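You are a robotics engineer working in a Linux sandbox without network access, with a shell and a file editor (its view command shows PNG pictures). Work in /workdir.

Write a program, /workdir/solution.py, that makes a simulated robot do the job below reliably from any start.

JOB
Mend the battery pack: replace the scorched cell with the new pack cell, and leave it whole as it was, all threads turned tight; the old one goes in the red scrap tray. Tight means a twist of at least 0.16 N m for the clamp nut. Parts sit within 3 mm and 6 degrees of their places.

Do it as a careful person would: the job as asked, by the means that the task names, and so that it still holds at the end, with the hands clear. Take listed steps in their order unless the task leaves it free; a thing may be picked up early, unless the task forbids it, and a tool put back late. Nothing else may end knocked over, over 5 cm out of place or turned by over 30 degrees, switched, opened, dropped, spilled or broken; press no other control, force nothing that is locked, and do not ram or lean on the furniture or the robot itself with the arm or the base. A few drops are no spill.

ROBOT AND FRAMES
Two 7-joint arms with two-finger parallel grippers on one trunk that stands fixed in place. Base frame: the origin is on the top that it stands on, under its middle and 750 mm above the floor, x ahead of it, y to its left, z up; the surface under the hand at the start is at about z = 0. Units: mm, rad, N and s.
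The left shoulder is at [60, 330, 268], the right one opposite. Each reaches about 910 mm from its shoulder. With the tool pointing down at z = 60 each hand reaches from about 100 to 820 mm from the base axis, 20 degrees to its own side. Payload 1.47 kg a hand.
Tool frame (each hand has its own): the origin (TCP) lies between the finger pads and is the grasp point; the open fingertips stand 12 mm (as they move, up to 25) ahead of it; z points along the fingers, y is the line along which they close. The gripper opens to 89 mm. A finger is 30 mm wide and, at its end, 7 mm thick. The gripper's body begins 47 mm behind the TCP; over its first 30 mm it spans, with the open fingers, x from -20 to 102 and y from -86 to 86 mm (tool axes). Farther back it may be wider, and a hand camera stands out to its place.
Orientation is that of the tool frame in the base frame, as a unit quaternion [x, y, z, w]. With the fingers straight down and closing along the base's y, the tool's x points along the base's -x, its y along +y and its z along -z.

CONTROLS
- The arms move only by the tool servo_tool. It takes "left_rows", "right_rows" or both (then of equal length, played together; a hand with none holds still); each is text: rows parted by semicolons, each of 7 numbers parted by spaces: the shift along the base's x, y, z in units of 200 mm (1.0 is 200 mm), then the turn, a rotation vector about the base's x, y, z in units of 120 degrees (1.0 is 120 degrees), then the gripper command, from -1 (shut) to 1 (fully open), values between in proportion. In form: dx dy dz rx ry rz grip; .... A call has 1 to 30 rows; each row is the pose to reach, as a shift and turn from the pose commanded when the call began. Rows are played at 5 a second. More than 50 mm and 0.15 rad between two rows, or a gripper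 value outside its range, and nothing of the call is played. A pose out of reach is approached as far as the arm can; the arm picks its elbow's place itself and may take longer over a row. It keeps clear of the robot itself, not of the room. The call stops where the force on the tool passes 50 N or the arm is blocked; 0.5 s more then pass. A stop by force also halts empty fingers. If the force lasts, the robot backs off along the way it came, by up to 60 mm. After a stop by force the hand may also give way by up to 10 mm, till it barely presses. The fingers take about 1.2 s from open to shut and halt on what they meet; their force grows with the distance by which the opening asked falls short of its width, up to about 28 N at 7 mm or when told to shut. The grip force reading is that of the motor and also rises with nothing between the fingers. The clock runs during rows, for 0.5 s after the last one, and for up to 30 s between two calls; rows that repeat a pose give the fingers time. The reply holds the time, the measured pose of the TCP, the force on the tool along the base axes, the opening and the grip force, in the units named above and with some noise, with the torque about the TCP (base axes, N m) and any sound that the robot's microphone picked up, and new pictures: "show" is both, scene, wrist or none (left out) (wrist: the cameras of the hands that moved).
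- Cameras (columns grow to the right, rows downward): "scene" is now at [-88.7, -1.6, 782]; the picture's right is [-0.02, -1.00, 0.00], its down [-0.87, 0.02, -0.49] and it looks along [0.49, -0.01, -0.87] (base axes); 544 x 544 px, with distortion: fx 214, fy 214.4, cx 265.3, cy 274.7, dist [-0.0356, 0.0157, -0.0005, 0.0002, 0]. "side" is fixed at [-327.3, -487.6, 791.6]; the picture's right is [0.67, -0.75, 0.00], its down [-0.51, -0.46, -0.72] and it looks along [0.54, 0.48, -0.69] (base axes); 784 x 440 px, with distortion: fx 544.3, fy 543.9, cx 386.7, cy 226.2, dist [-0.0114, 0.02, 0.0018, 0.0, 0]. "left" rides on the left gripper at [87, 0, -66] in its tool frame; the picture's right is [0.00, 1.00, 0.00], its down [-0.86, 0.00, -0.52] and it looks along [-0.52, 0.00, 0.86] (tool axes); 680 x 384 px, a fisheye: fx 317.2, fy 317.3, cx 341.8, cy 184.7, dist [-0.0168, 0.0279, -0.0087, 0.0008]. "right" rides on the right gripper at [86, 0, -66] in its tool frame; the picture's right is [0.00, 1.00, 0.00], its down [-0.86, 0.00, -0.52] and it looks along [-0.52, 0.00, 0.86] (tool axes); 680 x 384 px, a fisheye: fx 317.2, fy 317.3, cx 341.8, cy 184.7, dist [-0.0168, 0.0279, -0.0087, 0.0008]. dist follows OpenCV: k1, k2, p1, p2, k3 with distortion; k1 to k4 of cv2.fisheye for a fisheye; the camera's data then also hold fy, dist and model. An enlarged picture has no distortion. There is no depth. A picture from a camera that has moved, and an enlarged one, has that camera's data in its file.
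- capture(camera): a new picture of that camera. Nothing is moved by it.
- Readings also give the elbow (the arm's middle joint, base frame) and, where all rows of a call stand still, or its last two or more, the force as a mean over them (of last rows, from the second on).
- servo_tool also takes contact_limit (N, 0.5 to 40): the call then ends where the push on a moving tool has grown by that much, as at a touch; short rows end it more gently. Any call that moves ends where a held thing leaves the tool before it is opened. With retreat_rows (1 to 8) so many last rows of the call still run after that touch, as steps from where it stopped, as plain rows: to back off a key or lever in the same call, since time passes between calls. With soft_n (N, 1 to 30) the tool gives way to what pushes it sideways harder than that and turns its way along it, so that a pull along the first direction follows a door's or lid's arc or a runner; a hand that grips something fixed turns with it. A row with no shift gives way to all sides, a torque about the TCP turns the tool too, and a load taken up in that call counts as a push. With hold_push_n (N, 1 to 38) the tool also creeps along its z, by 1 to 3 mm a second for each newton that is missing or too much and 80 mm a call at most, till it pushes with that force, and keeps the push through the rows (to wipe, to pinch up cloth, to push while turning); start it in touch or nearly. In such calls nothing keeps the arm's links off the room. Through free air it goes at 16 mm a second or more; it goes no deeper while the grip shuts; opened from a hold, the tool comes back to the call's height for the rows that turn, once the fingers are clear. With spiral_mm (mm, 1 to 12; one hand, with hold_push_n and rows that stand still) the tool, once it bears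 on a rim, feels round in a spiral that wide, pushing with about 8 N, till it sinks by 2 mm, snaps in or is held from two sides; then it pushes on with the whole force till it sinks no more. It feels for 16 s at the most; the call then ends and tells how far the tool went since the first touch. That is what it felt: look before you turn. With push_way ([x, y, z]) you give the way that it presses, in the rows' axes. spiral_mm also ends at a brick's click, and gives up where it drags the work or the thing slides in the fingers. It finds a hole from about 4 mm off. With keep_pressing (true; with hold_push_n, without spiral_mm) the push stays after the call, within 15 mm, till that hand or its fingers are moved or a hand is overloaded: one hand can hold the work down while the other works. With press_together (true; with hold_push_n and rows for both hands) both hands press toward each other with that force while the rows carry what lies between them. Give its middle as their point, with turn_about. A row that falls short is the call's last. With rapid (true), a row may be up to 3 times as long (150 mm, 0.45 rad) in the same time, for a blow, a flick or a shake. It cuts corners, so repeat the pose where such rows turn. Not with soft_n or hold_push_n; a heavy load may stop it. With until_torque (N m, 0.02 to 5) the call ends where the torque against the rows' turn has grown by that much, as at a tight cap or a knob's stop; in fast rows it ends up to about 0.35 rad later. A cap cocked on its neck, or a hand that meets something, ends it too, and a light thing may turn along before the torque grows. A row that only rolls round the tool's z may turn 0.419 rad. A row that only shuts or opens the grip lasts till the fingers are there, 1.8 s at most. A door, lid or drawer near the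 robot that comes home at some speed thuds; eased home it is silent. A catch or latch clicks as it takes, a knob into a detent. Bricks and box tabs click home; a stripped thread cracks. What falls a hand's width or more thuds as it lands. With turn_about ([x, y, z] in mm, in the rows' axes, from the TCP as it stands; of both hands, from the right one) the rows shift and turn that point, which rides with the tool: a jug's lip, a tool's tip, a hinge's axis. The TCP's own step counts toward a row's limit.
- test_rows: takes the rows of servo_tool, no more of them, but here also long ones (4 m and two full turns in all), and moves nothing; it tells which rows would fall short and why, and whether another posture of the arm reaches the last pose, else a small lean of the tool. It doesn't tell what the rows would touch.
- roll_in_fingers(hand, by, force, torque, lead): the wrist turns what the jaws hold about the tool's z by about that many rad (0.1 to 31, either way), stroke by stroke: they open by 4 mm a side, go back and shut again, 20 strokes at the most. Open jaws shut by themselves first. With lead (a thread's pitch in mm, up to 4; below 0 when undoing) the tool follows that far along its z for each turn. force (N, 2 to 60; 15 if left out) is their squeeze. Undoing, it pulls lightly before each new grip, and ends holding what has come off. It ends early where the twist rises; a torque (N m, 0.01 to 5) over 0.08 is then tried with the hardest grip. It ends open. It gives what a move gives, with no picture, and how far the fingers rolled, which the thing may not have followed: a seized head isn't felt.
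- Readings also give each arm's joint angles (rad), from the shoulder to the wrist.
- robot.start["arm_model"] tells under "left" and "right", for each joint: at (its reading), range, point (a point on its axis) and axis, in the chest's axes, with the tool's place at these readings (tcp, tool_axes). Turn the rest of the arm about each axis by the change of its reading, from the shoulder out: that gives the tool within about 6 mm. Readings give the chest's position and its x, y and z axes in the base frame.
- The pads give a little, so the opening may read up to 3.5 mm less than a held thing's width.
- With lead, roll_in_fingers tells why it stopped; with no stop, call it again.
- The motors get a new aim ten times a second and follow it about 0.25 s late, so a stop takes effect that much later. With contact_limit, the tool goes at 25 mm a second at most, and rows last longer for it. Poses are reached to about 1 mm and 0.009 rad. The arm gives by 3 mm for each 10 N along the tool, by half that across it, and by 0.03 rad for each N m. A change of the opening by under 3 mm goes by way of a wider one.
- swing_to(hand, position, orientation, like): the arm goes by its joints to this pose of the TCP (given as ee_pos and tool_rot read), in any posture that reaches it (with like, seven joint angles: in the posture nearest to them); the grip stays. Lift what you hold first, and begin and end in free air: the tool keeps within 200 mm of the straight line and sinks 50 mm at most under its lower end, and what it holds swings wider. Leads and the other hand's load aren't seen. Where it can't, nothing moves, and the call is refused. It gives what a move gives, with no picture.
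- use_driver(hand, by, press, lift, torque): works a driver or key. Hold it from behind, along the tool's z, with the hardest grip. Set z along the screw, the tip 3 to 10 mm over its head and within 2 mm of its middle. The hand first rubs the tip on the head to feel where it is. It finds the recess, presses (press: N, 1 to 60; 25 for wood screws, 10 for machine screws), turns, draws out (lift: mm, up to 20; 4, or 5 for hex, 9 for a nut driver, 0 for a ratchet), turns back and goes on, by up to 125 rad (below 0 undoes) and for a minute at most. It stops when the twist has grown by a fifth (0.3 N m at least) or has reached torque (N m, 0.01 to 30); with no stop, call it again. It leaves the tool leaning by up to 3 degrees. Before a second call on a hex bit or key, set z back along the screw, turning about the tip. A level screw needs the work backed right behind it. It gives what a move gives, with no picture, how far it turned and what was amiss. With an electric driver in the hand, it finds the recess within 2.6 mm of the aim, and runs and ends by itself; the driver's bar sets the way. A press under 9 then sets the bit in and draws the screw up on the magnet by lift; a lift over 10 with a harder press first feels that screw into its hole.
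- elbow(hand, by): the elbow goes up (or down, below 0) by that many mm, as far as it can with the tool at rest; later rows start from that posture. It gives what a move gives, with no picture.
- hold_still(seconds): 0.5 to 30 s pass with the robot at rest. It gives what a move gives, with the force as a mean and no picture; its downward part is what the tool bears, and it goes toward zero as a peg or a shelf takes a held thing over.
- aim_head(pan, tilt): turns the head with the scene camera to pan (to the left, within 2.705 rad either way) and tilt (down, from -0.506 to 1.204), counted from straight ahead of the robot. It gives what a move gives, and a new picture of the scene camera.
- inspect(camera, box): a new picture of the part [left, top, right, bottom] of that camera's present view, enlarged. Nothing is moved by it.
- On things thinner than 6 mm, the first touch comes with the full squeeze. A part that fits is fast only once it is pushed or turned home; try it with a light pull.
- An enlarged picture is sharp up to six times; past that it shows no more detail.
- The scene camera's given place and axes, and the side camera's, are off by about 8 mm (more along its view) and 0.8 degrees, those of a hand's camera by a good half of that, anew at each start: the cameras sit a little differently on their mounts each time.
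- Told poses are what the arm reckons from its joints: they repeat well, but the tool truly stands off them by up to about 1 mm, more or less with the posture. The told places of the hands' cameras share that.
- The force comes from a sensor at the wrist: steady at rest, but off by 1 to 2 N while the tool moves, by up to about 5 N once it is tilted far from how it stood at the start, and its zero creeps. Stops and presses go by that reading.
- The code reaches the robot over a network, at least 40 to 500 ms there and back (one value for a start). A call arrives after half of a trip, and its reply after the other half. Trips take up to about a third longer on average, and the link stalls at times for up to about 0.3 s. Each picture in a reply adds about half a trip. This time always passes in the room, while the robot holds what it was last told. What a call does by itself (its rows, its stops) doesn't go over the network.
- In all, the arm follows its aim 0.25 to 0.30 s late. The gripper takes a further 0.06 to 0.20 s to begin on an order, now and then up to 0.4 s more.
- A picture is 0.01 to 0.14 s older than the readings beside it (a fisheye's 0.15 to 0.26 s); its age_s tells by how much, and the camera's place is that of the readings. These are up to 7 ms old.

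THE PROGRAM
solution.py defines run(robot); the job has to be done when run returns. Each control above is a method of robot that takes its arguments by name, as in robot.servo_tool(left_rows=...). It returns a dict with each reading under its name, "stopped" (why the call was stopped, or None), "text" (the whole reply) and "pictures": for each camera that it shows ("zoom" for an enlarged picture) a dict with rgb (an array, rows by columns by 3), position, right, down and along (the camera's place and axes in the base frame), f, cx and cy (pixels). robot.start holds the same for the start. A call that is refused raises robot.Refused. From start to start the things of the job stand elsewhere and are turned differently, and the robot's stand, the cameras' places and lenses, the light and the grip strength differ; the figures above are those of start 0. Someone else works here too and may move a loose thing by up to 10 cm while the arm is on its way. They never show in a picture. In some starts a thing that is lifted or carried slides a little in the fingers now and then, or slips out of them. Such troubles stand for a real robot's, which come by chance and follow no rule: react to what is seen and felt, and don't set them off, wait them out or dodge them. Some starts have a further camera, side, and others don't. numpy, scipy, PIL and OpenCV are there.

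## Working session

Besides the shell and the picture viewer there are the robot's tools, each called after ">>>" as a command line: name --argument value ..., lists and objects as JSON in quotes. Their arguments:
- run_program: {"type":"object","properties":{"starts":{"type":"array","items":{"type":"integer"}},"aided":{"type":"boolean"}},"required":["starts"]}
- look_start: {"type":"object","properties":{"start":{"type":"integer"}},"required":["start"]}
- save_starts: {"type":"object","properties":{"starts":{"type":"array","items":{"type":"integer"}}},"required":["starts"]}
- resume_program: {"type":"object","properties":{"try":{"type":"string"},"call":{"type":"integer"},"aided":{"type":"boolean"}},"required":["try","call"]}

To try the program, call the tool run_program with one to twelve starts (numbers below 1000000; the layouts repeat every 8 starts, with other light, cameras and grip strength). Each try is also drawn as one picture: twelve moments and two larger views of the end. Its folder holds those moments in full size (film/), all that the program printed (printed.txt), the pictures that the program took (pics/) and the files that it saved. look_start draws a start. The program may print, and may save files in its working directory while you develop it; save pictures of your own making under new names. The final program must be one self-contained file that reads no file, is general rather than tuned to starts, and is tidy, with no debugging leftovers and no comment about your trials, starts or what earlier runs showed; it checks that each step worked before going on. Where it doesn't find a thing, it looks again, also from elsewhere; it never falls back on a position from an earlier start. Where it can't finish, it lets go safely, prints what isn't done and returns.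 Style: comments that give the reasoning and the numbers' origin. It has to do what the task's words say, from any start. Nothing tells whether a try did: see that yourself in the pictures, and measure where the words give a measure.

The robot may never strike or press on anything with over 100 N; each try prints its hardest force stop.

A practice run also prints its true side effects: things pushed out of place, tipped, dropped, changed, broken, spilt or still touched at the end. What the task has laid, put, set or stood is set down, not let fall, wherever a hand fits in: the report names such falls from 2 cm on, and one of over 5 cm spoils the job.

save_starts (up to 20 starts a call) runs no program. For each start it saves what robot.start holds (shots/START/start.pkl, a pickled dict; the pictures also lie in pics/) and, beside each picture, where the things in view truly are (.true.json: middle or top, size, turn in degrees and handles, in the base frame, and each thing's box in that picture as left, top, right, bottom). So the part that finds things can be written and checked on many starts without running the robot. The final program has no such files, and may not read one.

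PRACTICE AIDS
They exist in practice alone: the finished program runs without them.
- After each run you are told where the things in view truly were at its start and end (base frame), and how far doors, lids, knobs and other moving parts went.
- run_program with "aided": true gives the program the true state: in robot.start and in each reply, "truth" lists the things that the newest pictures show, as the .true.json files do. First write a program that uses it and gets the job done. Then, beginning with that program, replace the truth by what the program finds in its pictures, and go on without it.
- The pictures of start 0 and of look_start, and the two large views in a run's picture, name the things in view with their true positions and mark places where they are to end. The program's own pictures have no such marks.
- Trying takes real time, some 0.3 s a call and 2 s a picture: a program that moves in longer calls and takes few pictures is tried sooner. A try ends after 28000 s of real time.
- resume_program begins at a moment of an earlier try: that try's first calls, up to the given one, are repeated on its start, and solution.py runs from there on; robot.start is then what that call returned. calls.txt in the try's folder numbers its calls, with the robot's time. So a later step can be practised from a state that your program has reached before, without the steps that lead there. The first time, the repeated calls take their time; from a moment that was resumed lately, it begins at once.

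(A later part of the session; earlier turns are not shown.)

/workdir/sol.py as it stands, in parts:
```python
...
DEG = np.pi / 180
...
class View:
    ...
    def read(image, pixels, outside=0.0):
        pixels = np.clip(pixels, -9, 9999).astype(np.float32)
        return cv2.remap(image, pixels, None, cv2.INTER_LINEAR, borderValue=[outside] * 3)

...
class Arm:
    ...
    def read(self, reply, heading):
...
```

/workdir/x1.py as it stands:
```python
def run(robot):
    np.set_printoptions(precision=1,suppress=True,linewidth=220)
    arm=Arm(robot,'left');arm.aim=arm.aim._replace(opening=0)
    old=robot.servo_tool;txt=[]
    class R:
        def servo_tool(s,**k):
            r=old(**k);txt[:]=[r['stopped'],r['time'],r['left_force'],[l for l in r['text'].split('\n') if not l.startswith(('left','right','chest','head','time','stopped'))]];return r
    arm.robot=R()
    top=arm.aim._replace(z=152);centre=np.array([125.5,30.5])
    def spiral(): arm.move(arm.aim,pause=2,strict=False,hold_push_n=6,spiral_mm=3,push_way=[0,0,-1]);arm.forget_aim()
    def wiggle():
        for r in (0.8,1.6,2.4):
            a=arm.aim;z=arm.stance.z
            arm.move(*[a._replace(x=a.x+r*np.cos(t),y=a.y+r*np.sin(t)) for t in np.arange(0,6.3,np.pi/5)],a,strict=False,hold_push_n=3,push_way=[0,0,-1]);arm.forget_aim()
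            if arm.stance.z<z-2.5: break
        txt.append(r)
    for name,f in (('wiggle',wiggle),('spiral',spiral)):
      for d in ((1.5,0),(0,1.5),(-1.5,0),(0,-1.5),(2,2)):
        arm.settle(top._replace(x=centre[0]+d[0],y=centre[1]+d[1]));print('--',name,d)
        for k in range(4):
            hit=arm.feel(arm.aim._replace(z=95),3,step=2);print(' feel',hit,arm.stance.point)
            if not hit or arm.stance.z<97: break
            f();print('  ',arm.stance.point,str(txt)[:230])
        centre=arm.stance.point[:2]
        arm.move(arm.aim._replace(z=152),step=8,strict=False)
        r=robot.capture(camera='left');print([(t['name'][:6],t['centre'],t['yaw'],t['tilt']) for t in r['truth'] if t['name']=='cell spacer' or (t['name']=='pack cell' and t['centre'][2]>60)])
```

>>> resume_program --try "020_start24" --call 220 --aided true

```text
start 24: the program ran to its end; ended at 722 s after 76 calls; force stops 0; side effects: pack cell2 is still touched; picture: runs/021_start24/film.png
truly, at the start (base frame, mm): battery pack base middle [125.0, 43.0, 59.0], turned -83.0 degrees; pack cell middle [121.0, 81.0, 42.0], turned -83.0 degrees; pack cell middle [124.0, 56.0, 42.0], turned -83.0 degrees; pack cell middle [221.0, 313.0, 37.0], turned -66.0 degrees; pack cell middle [130.0, 4.0, 42.0], turned -83.0 degrees; cell spacer middle [125.0, 43.0, 60.0], turned -83.0 degrees; copper bus bar middle [125.0, 43.0, 78.0], turned -83.0 degrees; pressure pad middle [125.0, 43.0, 85.0], turned -83.0 degrees; protection board middle [125.0, 43.0, 94.0], turned -83.0 degrees; pack lid middle [125.0, 43.0, 102.0], turned -83.0 degrees; clamp nut middle [118.0, 106.0, 114.0], turned -83.0 degrees; clamp nut middle [133.0, -21.0, 114.0], turned -83.0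 degrees; scorched cell middle [127.0, 30.0, 42.0], turned -83.0 degrees; red scrap tray top [200.0, -357.0, 4.0], turned -75.0 degrees; leaflet middle [319.0, 2.0, 133.0], turned -90.0 degrees; dust blower middle [328.0, 335.0, 56.0], turned -85.0 degrees
truly, at the end (base frame, mm): battery pack base middle [125.0, 43.0, 59.0], turned -83.0 degrees; pack cell middle [120.0, 82.0, 43.0], turned -82.0 degrees; pack cell middle [124.0, 56.0, 43.0], turned -82.0 degrees; pack cell middle [128.0, 29.0, 105.0], turned 18.0 degrees; pack cell middle [130.0, 4.0, 43.0], turned -83.0 degrees; cell spacer middle [126.0, 43.0, 60.0], turned -82.0 degrees; copper bus bar middle [486.0, -533.0, 3.0], turned -90.0 degrees; pressure pad middle [259.0, -474.0, 4.0], turned -180.0 degrees; protection board middle [427.0, -533.0, 6.0], turned -89.0 degrees; pack lid middle [367.0, -342.0, 5.0], turned -90.0 degrees; clamp nut middle [295.0, -365.0, 8.0], turned 27.0 degrees; clamp nut middle [294.0, -292.0, 8.0], turned 34.0 degrees; scorched cell middle [199.0, -357.0, 37.0], turned 170.0 degrees; red scrap tray top [200.0, -357.0, 4.0], turned -75.0 degrees; leaflet middle [319.0, 2.0, 133.0], turned -90.0 degrees; output flange middle [28.0, -185.0, 25.0], turned -102.0 degrees
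]
 feel False [125.9  30.1  95.2]
[('pack c', [126.0, 30.0, 107.0], 15.0, 1), ('cell s', [124.0, 43.0, 60.0], -83.0, 0)]
-- wiggle (2, 2)
 feel True [128.3  32.  141.7]
   [128.6  32.  134.8] [None, 622.1, [0.1, 0.1, 0.5], [], 2.4]
 feel True [128.1  32.  101.5]
   [128.4  32.3  96.8] [None, 629.8, [0.1, -0.1, 1.0], [], 0.8]
 feel False [128.2  32.   95.8]
[('pack c', [128.0, 31.0, 107.0], 16.0, 1), ('cell s', [126.0, 44.0, 60.0], -83.0, 0)]
-- spiral (1.5, 0)
 feel True [130.1  31.7 141.6]
   [127.1  29.7  92.4] ['stopped in row 3 (left hand): it sank and bears again, or is held from two sides; the commanded pose is now the measured one', 649.5, [0.1, -0.1, 1.7], ['the left tool went since the first touch: [-3.0, -1.7, -49.1]']]
 feel False [127.1  29.7  94.8]
[('pack c', [127.0, 30.0, 107.0], 17.0, 2), ('cell s', [125.0, 44.0, 60.0], -83.0, 0)]
-- spiral (0, 1.5)
 feel True [127.3  30.7 140.9]
   [129.   30.9  92.7] ['stopped in row 3 (left hand): it sank and bears again, or is held from two sides; the commanded pose is now the measured one', 666.7, [-0.1, 0.7, 2.7], ['the left tool went since the first touch: [1.3, 0.4, -48.3]']]
 feel False [128.4  30.7  94.5]
[('pack c', [128.0, 30.0, 108.0], 17.0, 2), ('cell s', [126.0, 43.0, 60.0], -82.0, 0)]
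-- spiral (-1.5, 0)
 feel True [126.6  30.3 140.6]
   [127.6  30.   92.5] ['stopped in row 3 (left hand): it sank and bears again, or is held from two sides; the commanded pose is now the measured one', 681.5, [0.8, 0.4, 2.4], ['the left tool went since the first touch: [1.0, 0.6, -8.2]']]
 feel False [127.5  30.   94.4]
[('pack c', [127.0, 30.0, 107.0], 17.0, 2), ('cell s', [125.0, 43.0, 60.0], -82.0, 0)]
-- spiral (0, -1.5)
 feel True [127.6  29.  101. ]
   [127.1  29.3  92.4] ['stopped in row 3 (left hand): it sank and bears again, or is held from two sides; the commanded pose is now the measured one', 700.5, [0.6, 1.0, 1.9], ['the left tool went since the first touch: [-0.5, 0.3, 0.1]']]
 feel False [127.   29.6  94.6]
[('pack c', [127.0, 29.0, 108.0], 18.0, 1), ('cell s', [125.0, 42.0, 60.0], -83.0, 0)]
-- spiral (2, 2)
 feel True [129.2  31.2 141. ]
   [127.8  29.3  92.6] ['stopped in row 3 (left hand): it sank and bears again, or is held from two sides; the commanded pose is now the measured one', 718.3, [0.0, 0.2, 2.1], ['the left tool went since the first touch: [-1.5, -1.6, -48.2]']]
 feel False [127.8  29.3  94.6]
[('pack c', [128.0, 29.0, 105.0], 18.0, 2), ('cell s', [126.0, 43.0, 60.0], -82.0, 0)]
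```

```bash
cd /workdir && head -32 runs/021_start24/printed.txt | cut -c1-160
```

```text
-- wiggle (1.5, 0)
 feel True [127.   29.3 141.6]
   [126.7  30.3 138.4] [None, 537.7, [-0.2, -0.1, 0.5], [], 1.6]
 feel True [126.5  29.7 101.1]
   [127.   29.6  94.8] [None, 549.1, [-0.4, 0.7, 0.8], [], 1.6]
 feel False [127.   29.7  94.8]
[('pack c', [126.0, 30.0, 107.0], 15.0, 2), ('cell s', [125.0, 43.0, 60.0], -83.0, 0)]
-- wiggle (0, 1.5)
 feel True [127.2  31.2 141.5]
   [126.7  31.1 134.7] [None, 562.8, [0.2, 0.3, 0.9], [], 1.6]
 feel True [126.9  31.2 101. ]
   [127.3  31.6  96.8] [None, 570.6, [-0.7, 0.1, 1.0], [], 0.8]
 feel False [127.1  31.5  95.3]
[('pack c', [127.0, 31.0, 107.0], 15.0, 1), ('cell s', [125.0, 44.0, 60.0], -83.0, 0)]
-- wiggle (-1.5, 0)
 feel True [125.4  30.6 141.3]
   [125.8  31.8 136.7] [None, 581.3, [0.5, 0.7, 1.0], [], 0.8]
 feel True [125.7  31.4  96.9]
[('pack c', [125.0, 31.0, 107.0], 15.0, 1), ('cell s', [124.0, 43.0, 60.0], -83.0, 0)]
-- wiggle (0, -1.5)
 feel True [126.1  29.7 141. ]
   [126.1  30.2 136. ] [None, 597.3, [0.4, 0.2, 0.8], [], 0.8]
 feel True [126.1  30.  101.6]
   [125.9  30.   96.8] [None, 605.2, [0.7, 1.2, 1.3], [], 0.8]
 feel False [125.9  30.1  95.2]
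[('pack c', [126.0, 30.0, 107.0], 15.0, 1), ('cell s', [124.0, 43.0, 60.0], -83.0, 0)]
-- wiggle (2, 2)
 feel True [128.3  32.  141.7]
   [128.6  32.  134.8] [None, 622.1, [0.1, 0.1, 0.5], [], 2.4]
 feel True [128.1  32.  101.5]
   [128.4  32.3  96.8] [None, 629.8, [0.1, -0.1, 1.0], [], 0.8]
 feel False [128.2  32.   95.8]
```

```bash
cd /workdir && python3 - <<'E'
s=open('x1.py').read()
s=s.replace("'left'","'right'").replace("left_force","right_force").replace("np.array([125.5,30.5])","np.array([141.3,36.3])").replace("z=95","z=106").replace("<97","<112")
s=s.replace("((1.5,0),(0,1.5),(-1.5,0),(0,-1.5),(2,2))","((2,0,0),(0,2.5,0),(0,-3,0),(1,0,1),(0,0,1.5))").replace("y=centre[1]+d[1])","y=centre[1]+d[1],heading=top.heading+d[2]*DEG)")
s=s.replace("t['name']=='cell spacer' or (t['name']=='pack cell' and t['centre'][2]>60)","t['name'] in('battery pack base','pressure pad')").replace("str(txt)[:230]","str(txt)[30:60],str(txt)[-40:]").replace("(0.8,1.6,2.4)","(1,2,3)").replace("spiral_mm=3","spiral_mm=4").replace("arm.aim._replace(z=152),step=8","arm.aim._replace(z=154),step=5").replace("top=arm.aim._replace(z=152)","top=arm.aim._replace(z=154)")
s=s.replace("('right','right',","('left','right',")
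open('x2.py','w').write(s)
E
cat sol.py x2.py > solution.py
```

```text
(no output)
```

>>> resume_program --try "020_start29" --call 266 --aided true

```text
start 29: the program ran to its end; ended at 1018 s after 124 calls; force stops 0; side effects: pack pad is still touched; picture: runs/022_start29/film.png
truly, at the start (base frame, mm): battery pack base middle [143.0, 35.0, 59.0], turned -93.0 degrees; pack cell middle [145.0, 74.0, 42.0], turned -93.0 degrees; pack cell middle [144.0, 48.0, 42.0], turned -93.0 degrees; pack cell middle [226.0, 306.0, 37.0], turned -77.0 degrees; pack cell middle [141.0, -4.0, 42.0], turned -93.0 degrees; cell spacer middle [143.0, 35.0, 60.0], turned -93.0 degrees; copper bus bar middle [143.0, 35.0, 78.0], turned -93.0 degrees; pressure pad middle [143.0, 35.0, 85.0], turned -93.0 degrees; protection board middle [143.0, 35.0, 94.0], turned -93.0 degrees; pack lid middle [143.0, 35.0, 102.0], turned -93.0 degrees; clamp nut middle [146.0, 99.0, 114.0], turned -93.0 degrees; clamp nut middle [140.0, -29.0, 114.0], turned -93.0 degrees; scorched cell middle [143.0, 22.0, 42.0], turned -93.0 degrees; red scrap tray top [225.0, -331.0, 4.0], turned -59.0 degrees; leaflet middle [318.0, 15.0, 133.0], turned -90.0 degrees; dust blower middle [328.0, 335.0, 56.0], turned -85.0 degrees
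truly, at the end (base frame, mm): battery pack base middle [141.0, 35.0, 59.0], turned -90.0 degrees; pack cell middle [141.0, 74.0, 43.0], turned -90.0 degrees; pack cell middle [141.0, 48.0, 43.0], turned -90.0 degrees; pack cell middle [141.0, 22.0, 43.0], turned -13.0 degrees; pack cell middle [141.0, -4.0, 43.0], turned -90.0 degrees; cell spacer middle [141.0, 35.0, 60.0], turned -90.0 degrees; copper bus bar middle [142.0, 35.0, 78.0], turned -90.0 degrees; pressure pad middle [141.0, 35.0, 129.0], turned -90.0 degrees; protection board middle [438.0, -533.0, 6.0], turned -90.0 degrees; pack lid middle [342.0, -330.0, 5.0], turned -90.0 degrees; clamp nut middle [270.0, -440.0, 8.0], turned 112.0 degrees; clamp nut middle [233.0, -497.0, 8.0], turned 115.0 degrees; scorched cell middle [223.0, -331.0, 37.0], turned -180.0 degrees; red scrap tray top [225.0, -331.0, 4.0], turned -59.0 degrees; leaflet middle [318.0, 15.0, 133.0], turned -90.0 degrees; output flange middle [28.0, -185.0, 25.0], turned -102.0 degrees
, 0)]
-- wiggle (1, 0, 1)
 feel True [144.8  35.4 147.4]
   [144.5  35.  146.8] , [], 3] [None, 805.4, [0.2, -1.0, 1.8], [], 3]
 feel True [144.2  35.1 146.7]
   [144.5  34.9 146.6] ], [], 3] [None, 816.7, [-0.2, -0.3, 0.9], [], 3]
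 feel True [144.5  34.8 146.6]
   [144.7  34.6 146.7] , [], 3] [None, 827.9, [0.1, -1.1, 0.8], [], 3]
 feel True [144.6  35.1 146.7]
   [144.9  34.9 146.5]  [], 3] [None, 839.3, [0.0, 0.3, 0.7], [], 3]
[('batter', [141.0, 38.0, 59.0], -91.0, 0), ('pressu', [145.0, 34.0, 129.0], -91.0, 0)]
-- wiggle (0, 0, 1.5)
 feel True [145.4  35.4 147. ]
   [145.1  34.8 146.8] , [], 3] [None, 856.2, [-0.1, 0.1, 0.7], [], 3]
 feel True [145.1  34.8 146.7]
   [145.5  35.2 146.9] ], [], 3] [None, 867.5, [-0.5, -0.6, 0.6], [], 3]
 feel True [145.5  35.3 146.9]
   [145.9  35.2 146.8] ], [], 3] [None, 878.8, [-0.1, -0.5, 0.8], [], 3]
 feel True [145.6  35.1 146.8]
   [145.9  35.6 146.6] , [], 3] [None, 890.1, [0.4, -0.6, 2.0], [], 3]
[('batter', [141.0, 38.0, 59.0], -91.0, 0), ('pressu', [145.0, 35.0, 129.0], -90.0, 1)]
-- spiral (2, 0, 0)
 feel True [147.4  36.5 146.4]
   [141.3  37.3 109.5] ): it sank and bears again, or e the first touch: [-5.7, 0.7, -37.1]']]
 feel True [141.3  37.4 109.5]
[('batter', [142.0, 37.0, 59.0], -91.0, 0), ('pressu', [141.0, 38.0, 129.0], -91.0, 1)]
-- spiral (0, 2.5, 0)
 feel True [141.5  40.5 146.5]
   [141.6  40.4 129.5] ): it sank and bears again, or e the first touch: [0.5, -0.1, -16.9]']]
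 feel True [141.8  40.4 129.3]
   [141.9  39.1 111.9] ): it sank and bears again, or  the first touch: [-0.4, -1.5, -17.4]']]
 feel True [142.2  39.  112.5]
   [140.5  35.9 109.9] ): it sank and bears again, or e the first touch: [-1.8, -3.3, -1.6]']]
 feel True [140.5  36.  110. ]
[('batter', [141.0, 35.0, 59.0], -90.0, 0), ('pressu', [141.0, 36.0, 130.0], -90.0, 1)]
-- spiral (0, -3, 0)
 feel True [140.4  32.7 147. ]
   [141.   35.3 109.6] ): it sank and bears again, or ce the first touch: [0.4, 2.2, -37.2]']]
 feel True [140.9  35.5 109.6]
[('batter', [141.0, 35.0, 59.0], -90.0, 0), ('pressu', [141.0, 35.0, 130.0], -90.0, 0)]
-- spiral (1, 0, 1)
 feel True [141.8  35.5 146.5]
   [141.2  35.3 109.6] ): it sank and bears again, or  the first touch: [-0.7, -0.5, -36.3]']]
 feel True [141.2  35.5 109.6]
[('batter', [141.0, 35.0, 59.0], -90.0, 0), ('pressu', [141.0, 35.0, 129.0], -90.0, 1)]
-- spiral (0, 0, 1.5)
 feel True [141.2  35.5 109.2]
[('batter', [141.0, 35.0, 59.0], -90.0, 0), ('pressu', [142.0, 35.0, 129.0], -90.0, 0)]
```

```bash
cd /workdir && head -36 runs/022_start29/printed.txt | cut -c1-160
```

```text
-- wiggle (2, 0, 0)
 feel True [142.9  36.2 147.3]
   [141.8  34.8 143.4] ], [], 2] [None, 677.3, [-3.2, -2.3, 0.8], [], 2]
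 feel True [141.7  34.9 138.4]
   [142.4  35.5 130.7] 1], [], 2] [None, 685.8, [-1.9, -0.1, -0.1], [], 2]
 feel True [142.3  35.4 130.3]
   [142.4  35.7 124.8] ], [], 1] [None, 690.7, [-3.3, -2.2, 1.2], [], 1]
 feel True [142.4  35.2 122.1]
   [142.3  35.7 115.4] ], [], 1] [None, 695.6, [-3.1, -2.0, 1.5], [], 1]
[('batter', [142.0, 36.0, 59.0], -92.0, 0), ('pressu', [143.0, 36.0, 130.0], -92.0, 0)]
-- wiggle (0, 2.5, 0)
 feel True [142.3  38.9 147. ]
   [142.1  37.9 141.9] 1], [], 3] [None, 713.9, [-1.1, -1.3, -1.1], [], 3]
 feel True [141.9  38.1 142.1]
   [142.3  37.9 135.9] ], [], 1] [None, 718.5, [-1.6, -2.6, 1.2], [], 1]
 feel True [141.9  38.1 131.1]
   [142.1  38.  125.8] ], [], 1] [None, 723.5, [-1.2, -2.4, 0.6], [], 1]
 feel True [142.2  38.  112.3]
   [142.6  38.5 110.2] ], [], 3] [None, 736.0, [-1.7, -2.0, 2.6], [], 3]
[('batter', [142.0, 39.0, 59.0], -92.0, 0), ('pressu', [142.0, 39.0, 128.0], -92.0, 0)]
-- wiggle (0, -3, 0)
 feel True [143.2  34.8 146.8]
   [143.2  34.4 146.7]  [], 3] [None, 754.7, [0.2, 0.1, 0.5], [], 3]
 feel True [143.2  34.5 146.7]
   [143.2  35.  146.7] , [], 3] [None, 765.8, [0.6, -1.4, 2.2], [], 3]
 feel True [142.8  35.  146.7]
   [141.8  36.4 146.5] , [], 3] [None, 776.8, [-1.9, 2.8, 2.5], [], 3]
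 feel True [141.9  36.6 146.3]
   [143.6  34.7 146.7] , [], 3] [None, 788.1, [0.6, -1.4, 4.8], [], 3]
[('batter', [141.0, 38.0, 59.0], -91.0, 0), ('pressu', [143.0, 35.0, 129.0], -92.0, 0)]
-- wiggle (1, 0, 1)
 feel True [144.8  35.4 147.4]
   [144.5  35.  146.8] , [], 3] [None, 805.4, [0.2, -1.0, 1.8], [], 3]
 feel True [144.2  35.1 146.7]
   [144.5  34.9 146.6] ], [], 3] [None, 816.7, [-0.2, -0.3, 0.9], [], 3]
 feel True [144.5  34.8 146.6]
```

```bash
cd /workdir && cat t9.py t6.py; grep -h "set_down/release" runs/020_start*/log.txt | cut -c1-90
```

```text
from off import *
import pickle,re
class R: start=pickle.load(open('shots/0/start.pkl','rb'))
ims=[]
for d,tr in (('runs/018_start24',(200,-357,26,-75*DEG)),('runs/018_start27',(204,-347,26,-64*DEG))):
    log=open(d+'/log.txt').read();fx=[np.array(eval(x)) for x in re.findall(r'FIX (.*)',log)]
    j=Job(R);j.room.drawing=np.array([float(x) for x in re.findall(r'LEAFLET \[(.*)\]',log)[-1].split()])-[70.5,100]
    for k,side in enumerate(('left','right')): j.room.surveys[side]=View(geo.load(sorted(glob.glob(d+f'/pics/*_{side}.png'))[6]),fx[k])
    j.place_pack([125,40,107,1.57]);j.tray.pose=np.array([*tr,0,0]);a=j.arms[1]
    for t in j.nuts+j.plates[::-1]:
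        a.load=t;a.hold=Hold(np.array([0,0,26.-t.height]),0,0);t0=time.time();t.pose=j.room.parking_place(a);t1=time.time()
        a.aim=Stance(125,40,156,1.6,0,0);r=j.room.route(a,a.stance_for(t.pose).raised(35));print(t.name,t.pose[:4],'%.1f %.1f'%(t1-t0,time.time()-t1),np.array(r[1][:4]))
    for side in ('left','right'):
        v=j.room.surveys[side];m,P=v.from_above('table',(330,330 if side=='left' else -400),0,340,1.5);im=(np.clip(v.read(v.rgb,v.project(P)),0,1.2)*200).astype(np.uint8)
        e=cv2.Canny((m>0.5).astype(np.uint8)*255,1,1)>0;im[e]=(255,255,0);h=j.room.height(P,0)>0;im[cv2.Canny(h.astype(np.uint8)*255,1,1)>0]=(255,0,255);ims.append(im[::-1,::-1])
sheet(ims,4)
from off import *
import pickle
FIX=pickle.load(open('fix.pkl','rb'))
bar,pad,board,lid=make_plates()
T={'lid':(lid,'pack lid'),'board':(board,'protection board'),'pad':(pad,'pressure pad'),'bar':(bar,'copper bus bar'),'nut':(make_nut('n',0),'clamp nut'),'new':(make_new_cell(),'pack cell'),'old':(make_scorched_cell(),'scorched cell')}
ims=[]
for tag in sys.argv[1:]:
    th,name=T[tag.split('_')[-1]];print(tag)
    for s in (16,18,19,20,21,23):
        for c,cw in list(zip(pics(s,tag),pics(s,tag.replace('z_','_'))))[-1:]:
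            v=View(c,FIX[s,c['side']],View(cw).white);t=true(c,name)
            g=t+[1.5,1.5,0,0,0,0]
            p,q=fit_pose(v,th.rims,g,[4,4,2,0 if th.round else .1,0,0])
            R=Rotation.from_quat(c['quat']);x=R.apply([1,0,0])
            print('  ',s,'err',R.inv().apply(p[:3]-t[:3]),'y %.2f'%R.inv().apply(p[:3]-c['tcp'])[1],'' if th.round else 'yaw %.2f'%(wrap(p[3]-np.arctan2(x[1],x[0]),np.pi)/DEG),'%.2f'%q);ims.append(draw(v,th.rims,p,300))
sheet(ims[:36],6)
76 t192 take_off/park/set_down/release/set_opening r [ 294.3 -365.2 26.3] f [ 0.4 -0.4 -0.
113 t314 take_off/park/set_down/release/set_opening r [ 291.8 -292.6 26.1] f [ 0.3 -0.1 -0
130 t348 take_off/park/set_down/release/set_opening r [ 365.8 -340.5 26. ] f [ 0.2 -0.4 -0
146 t381 take_off/park/set_down/release/set_opening r [ 426.3 -534.2 25.6] f [ 0.2 -0.6 -0
162 t414 take_off/park/set_down/release/set_opening r [ 259.2 -473.2 26. ] f [ 0.2 -0.7 -0
178 t447 take_off/park/set_down/release/set_opening r [ 485.7 -532.9 27.6] f [ 0.3 -0.6 -0
200 t490 scrap/set_down/release/set_opening r [ 205.3 -357. 87.5] f [ 0.3 -0.3 -0.6] tq 0.
75 t184 take_off/park/set_down/release/set_opening r [ 269.7 -437.9 26.6] f [0.3 0.3 0.1] 
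112 t302 take_off/park/set_down/release/set_opening r [ 294.4 -377.8 26.6] f [0.4 0. 0. ] 
128 t333 take_off/park/set_down/release/set_opening r [ 365.9 -352.1 25.9] f [ 0.3 -0.6 -0
143 t363 take_off/park/set_down/release/set_opening r [ 426.2 -533.6 26.1] f [ 0.4 -0.4 -0
159 t396 take_off/park/set_down/release/set_opening r [ 498.4 -534.8 26.1] f [ 0.2 -0.6 0.
174 t428 take_off/park/set_down/release/set_opening r [ 247.3 -486.1 26. ] f [ 0.2 -0.3 -0
75 t201 take_off/park/set_down/release/set_opening r [ 268.9 -439.6 27.3] f [0.4 0.3 0.2] 
112 t329 take_off/park/set_down/release/set_opening r [ 233.1 -499.6 26.6] f [ 0.3 0.5 -0.
129 t364 take_off/park/set_down/release/set_opening r [ 341.5 -330.6 25.6] f [0.2 0.5 0. ]
145 t399 take_off/park/set_down/release/set_opening r [ 437.8 -533. 25.3] f [ 0.1 0.7 -0.3
161 t436 take_off/park/set_down/release/set_opening r [ 509.4 -534.4 26.3] f [-0.1 0.3 -0.
177 t473 take_off/park/set_down/release/set_opening r [ 413.9 -367. 26.4] f [ 0. 0.2 -0.2]
199 t517 scrap/set_down/release/set_opening r [ 224.9 -331. 88.2] f [0.3 0. 0.1] tq 0.01 w
```

```bash
cd /workdir && sed -i 's/^sheet(ims,4)/sheet(ims,2)/; s/340,1.5)/340,1.0)/' t9.py && python3 t9.py
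```

```text
left nut [ 294. -366.   15.   -0.] 0.2 0.1 [ 119.5  -103.    163.65    0.8 ]
right nut [ 294. -294.   15.   -0.] 0.1 0.1 [ 179.5  -247.    201.67    0.8 ]
lid [ 366.   -342.     10.      1.57] 0.1 0.2 [ 215.5  -271.    206.      1.59]
protection board [ 426.   -534.      8.      1.57] 0.3 0.1 [ 215.5  -247.    156.32    1.59]
pressure pad [ 258. -474.    8.   -0.] 0.1 0.1 [ 221.5  -277.    159.58    0.8 ]
bus bar [ 486.   -534.      6.      1.57] 0.4 0.1 [ 275.5  -307.    155.21    1.59]
left nut [ 270.   -438.     15.      1.57] 0.1 0.1 [ 197.5  -139.    156.09    1.59]
right nut [ 294. -378.   15.   -0.] 0.1 0.1 [ 209.5  -289.    168.13    0.8 ]
lid [ 366.   -354.     10.      1.57] 0.1 0.1 [ 215.5  -277.    215.96    1.59]
protection board [ 426.   -534.      8.      1.57] 0.3 0.1 [ 245.5  -307.    156.32    1.59]
pressure pad [ 498.   -534.      8.      1.57] 0.4 0.1 [ 251.5  -307.    155.75    1.59]
bus bar [ 246. -486.    6.   -0.] 0.5 0.1 [ 185.5  -223.    172.41    0.8 ]
```

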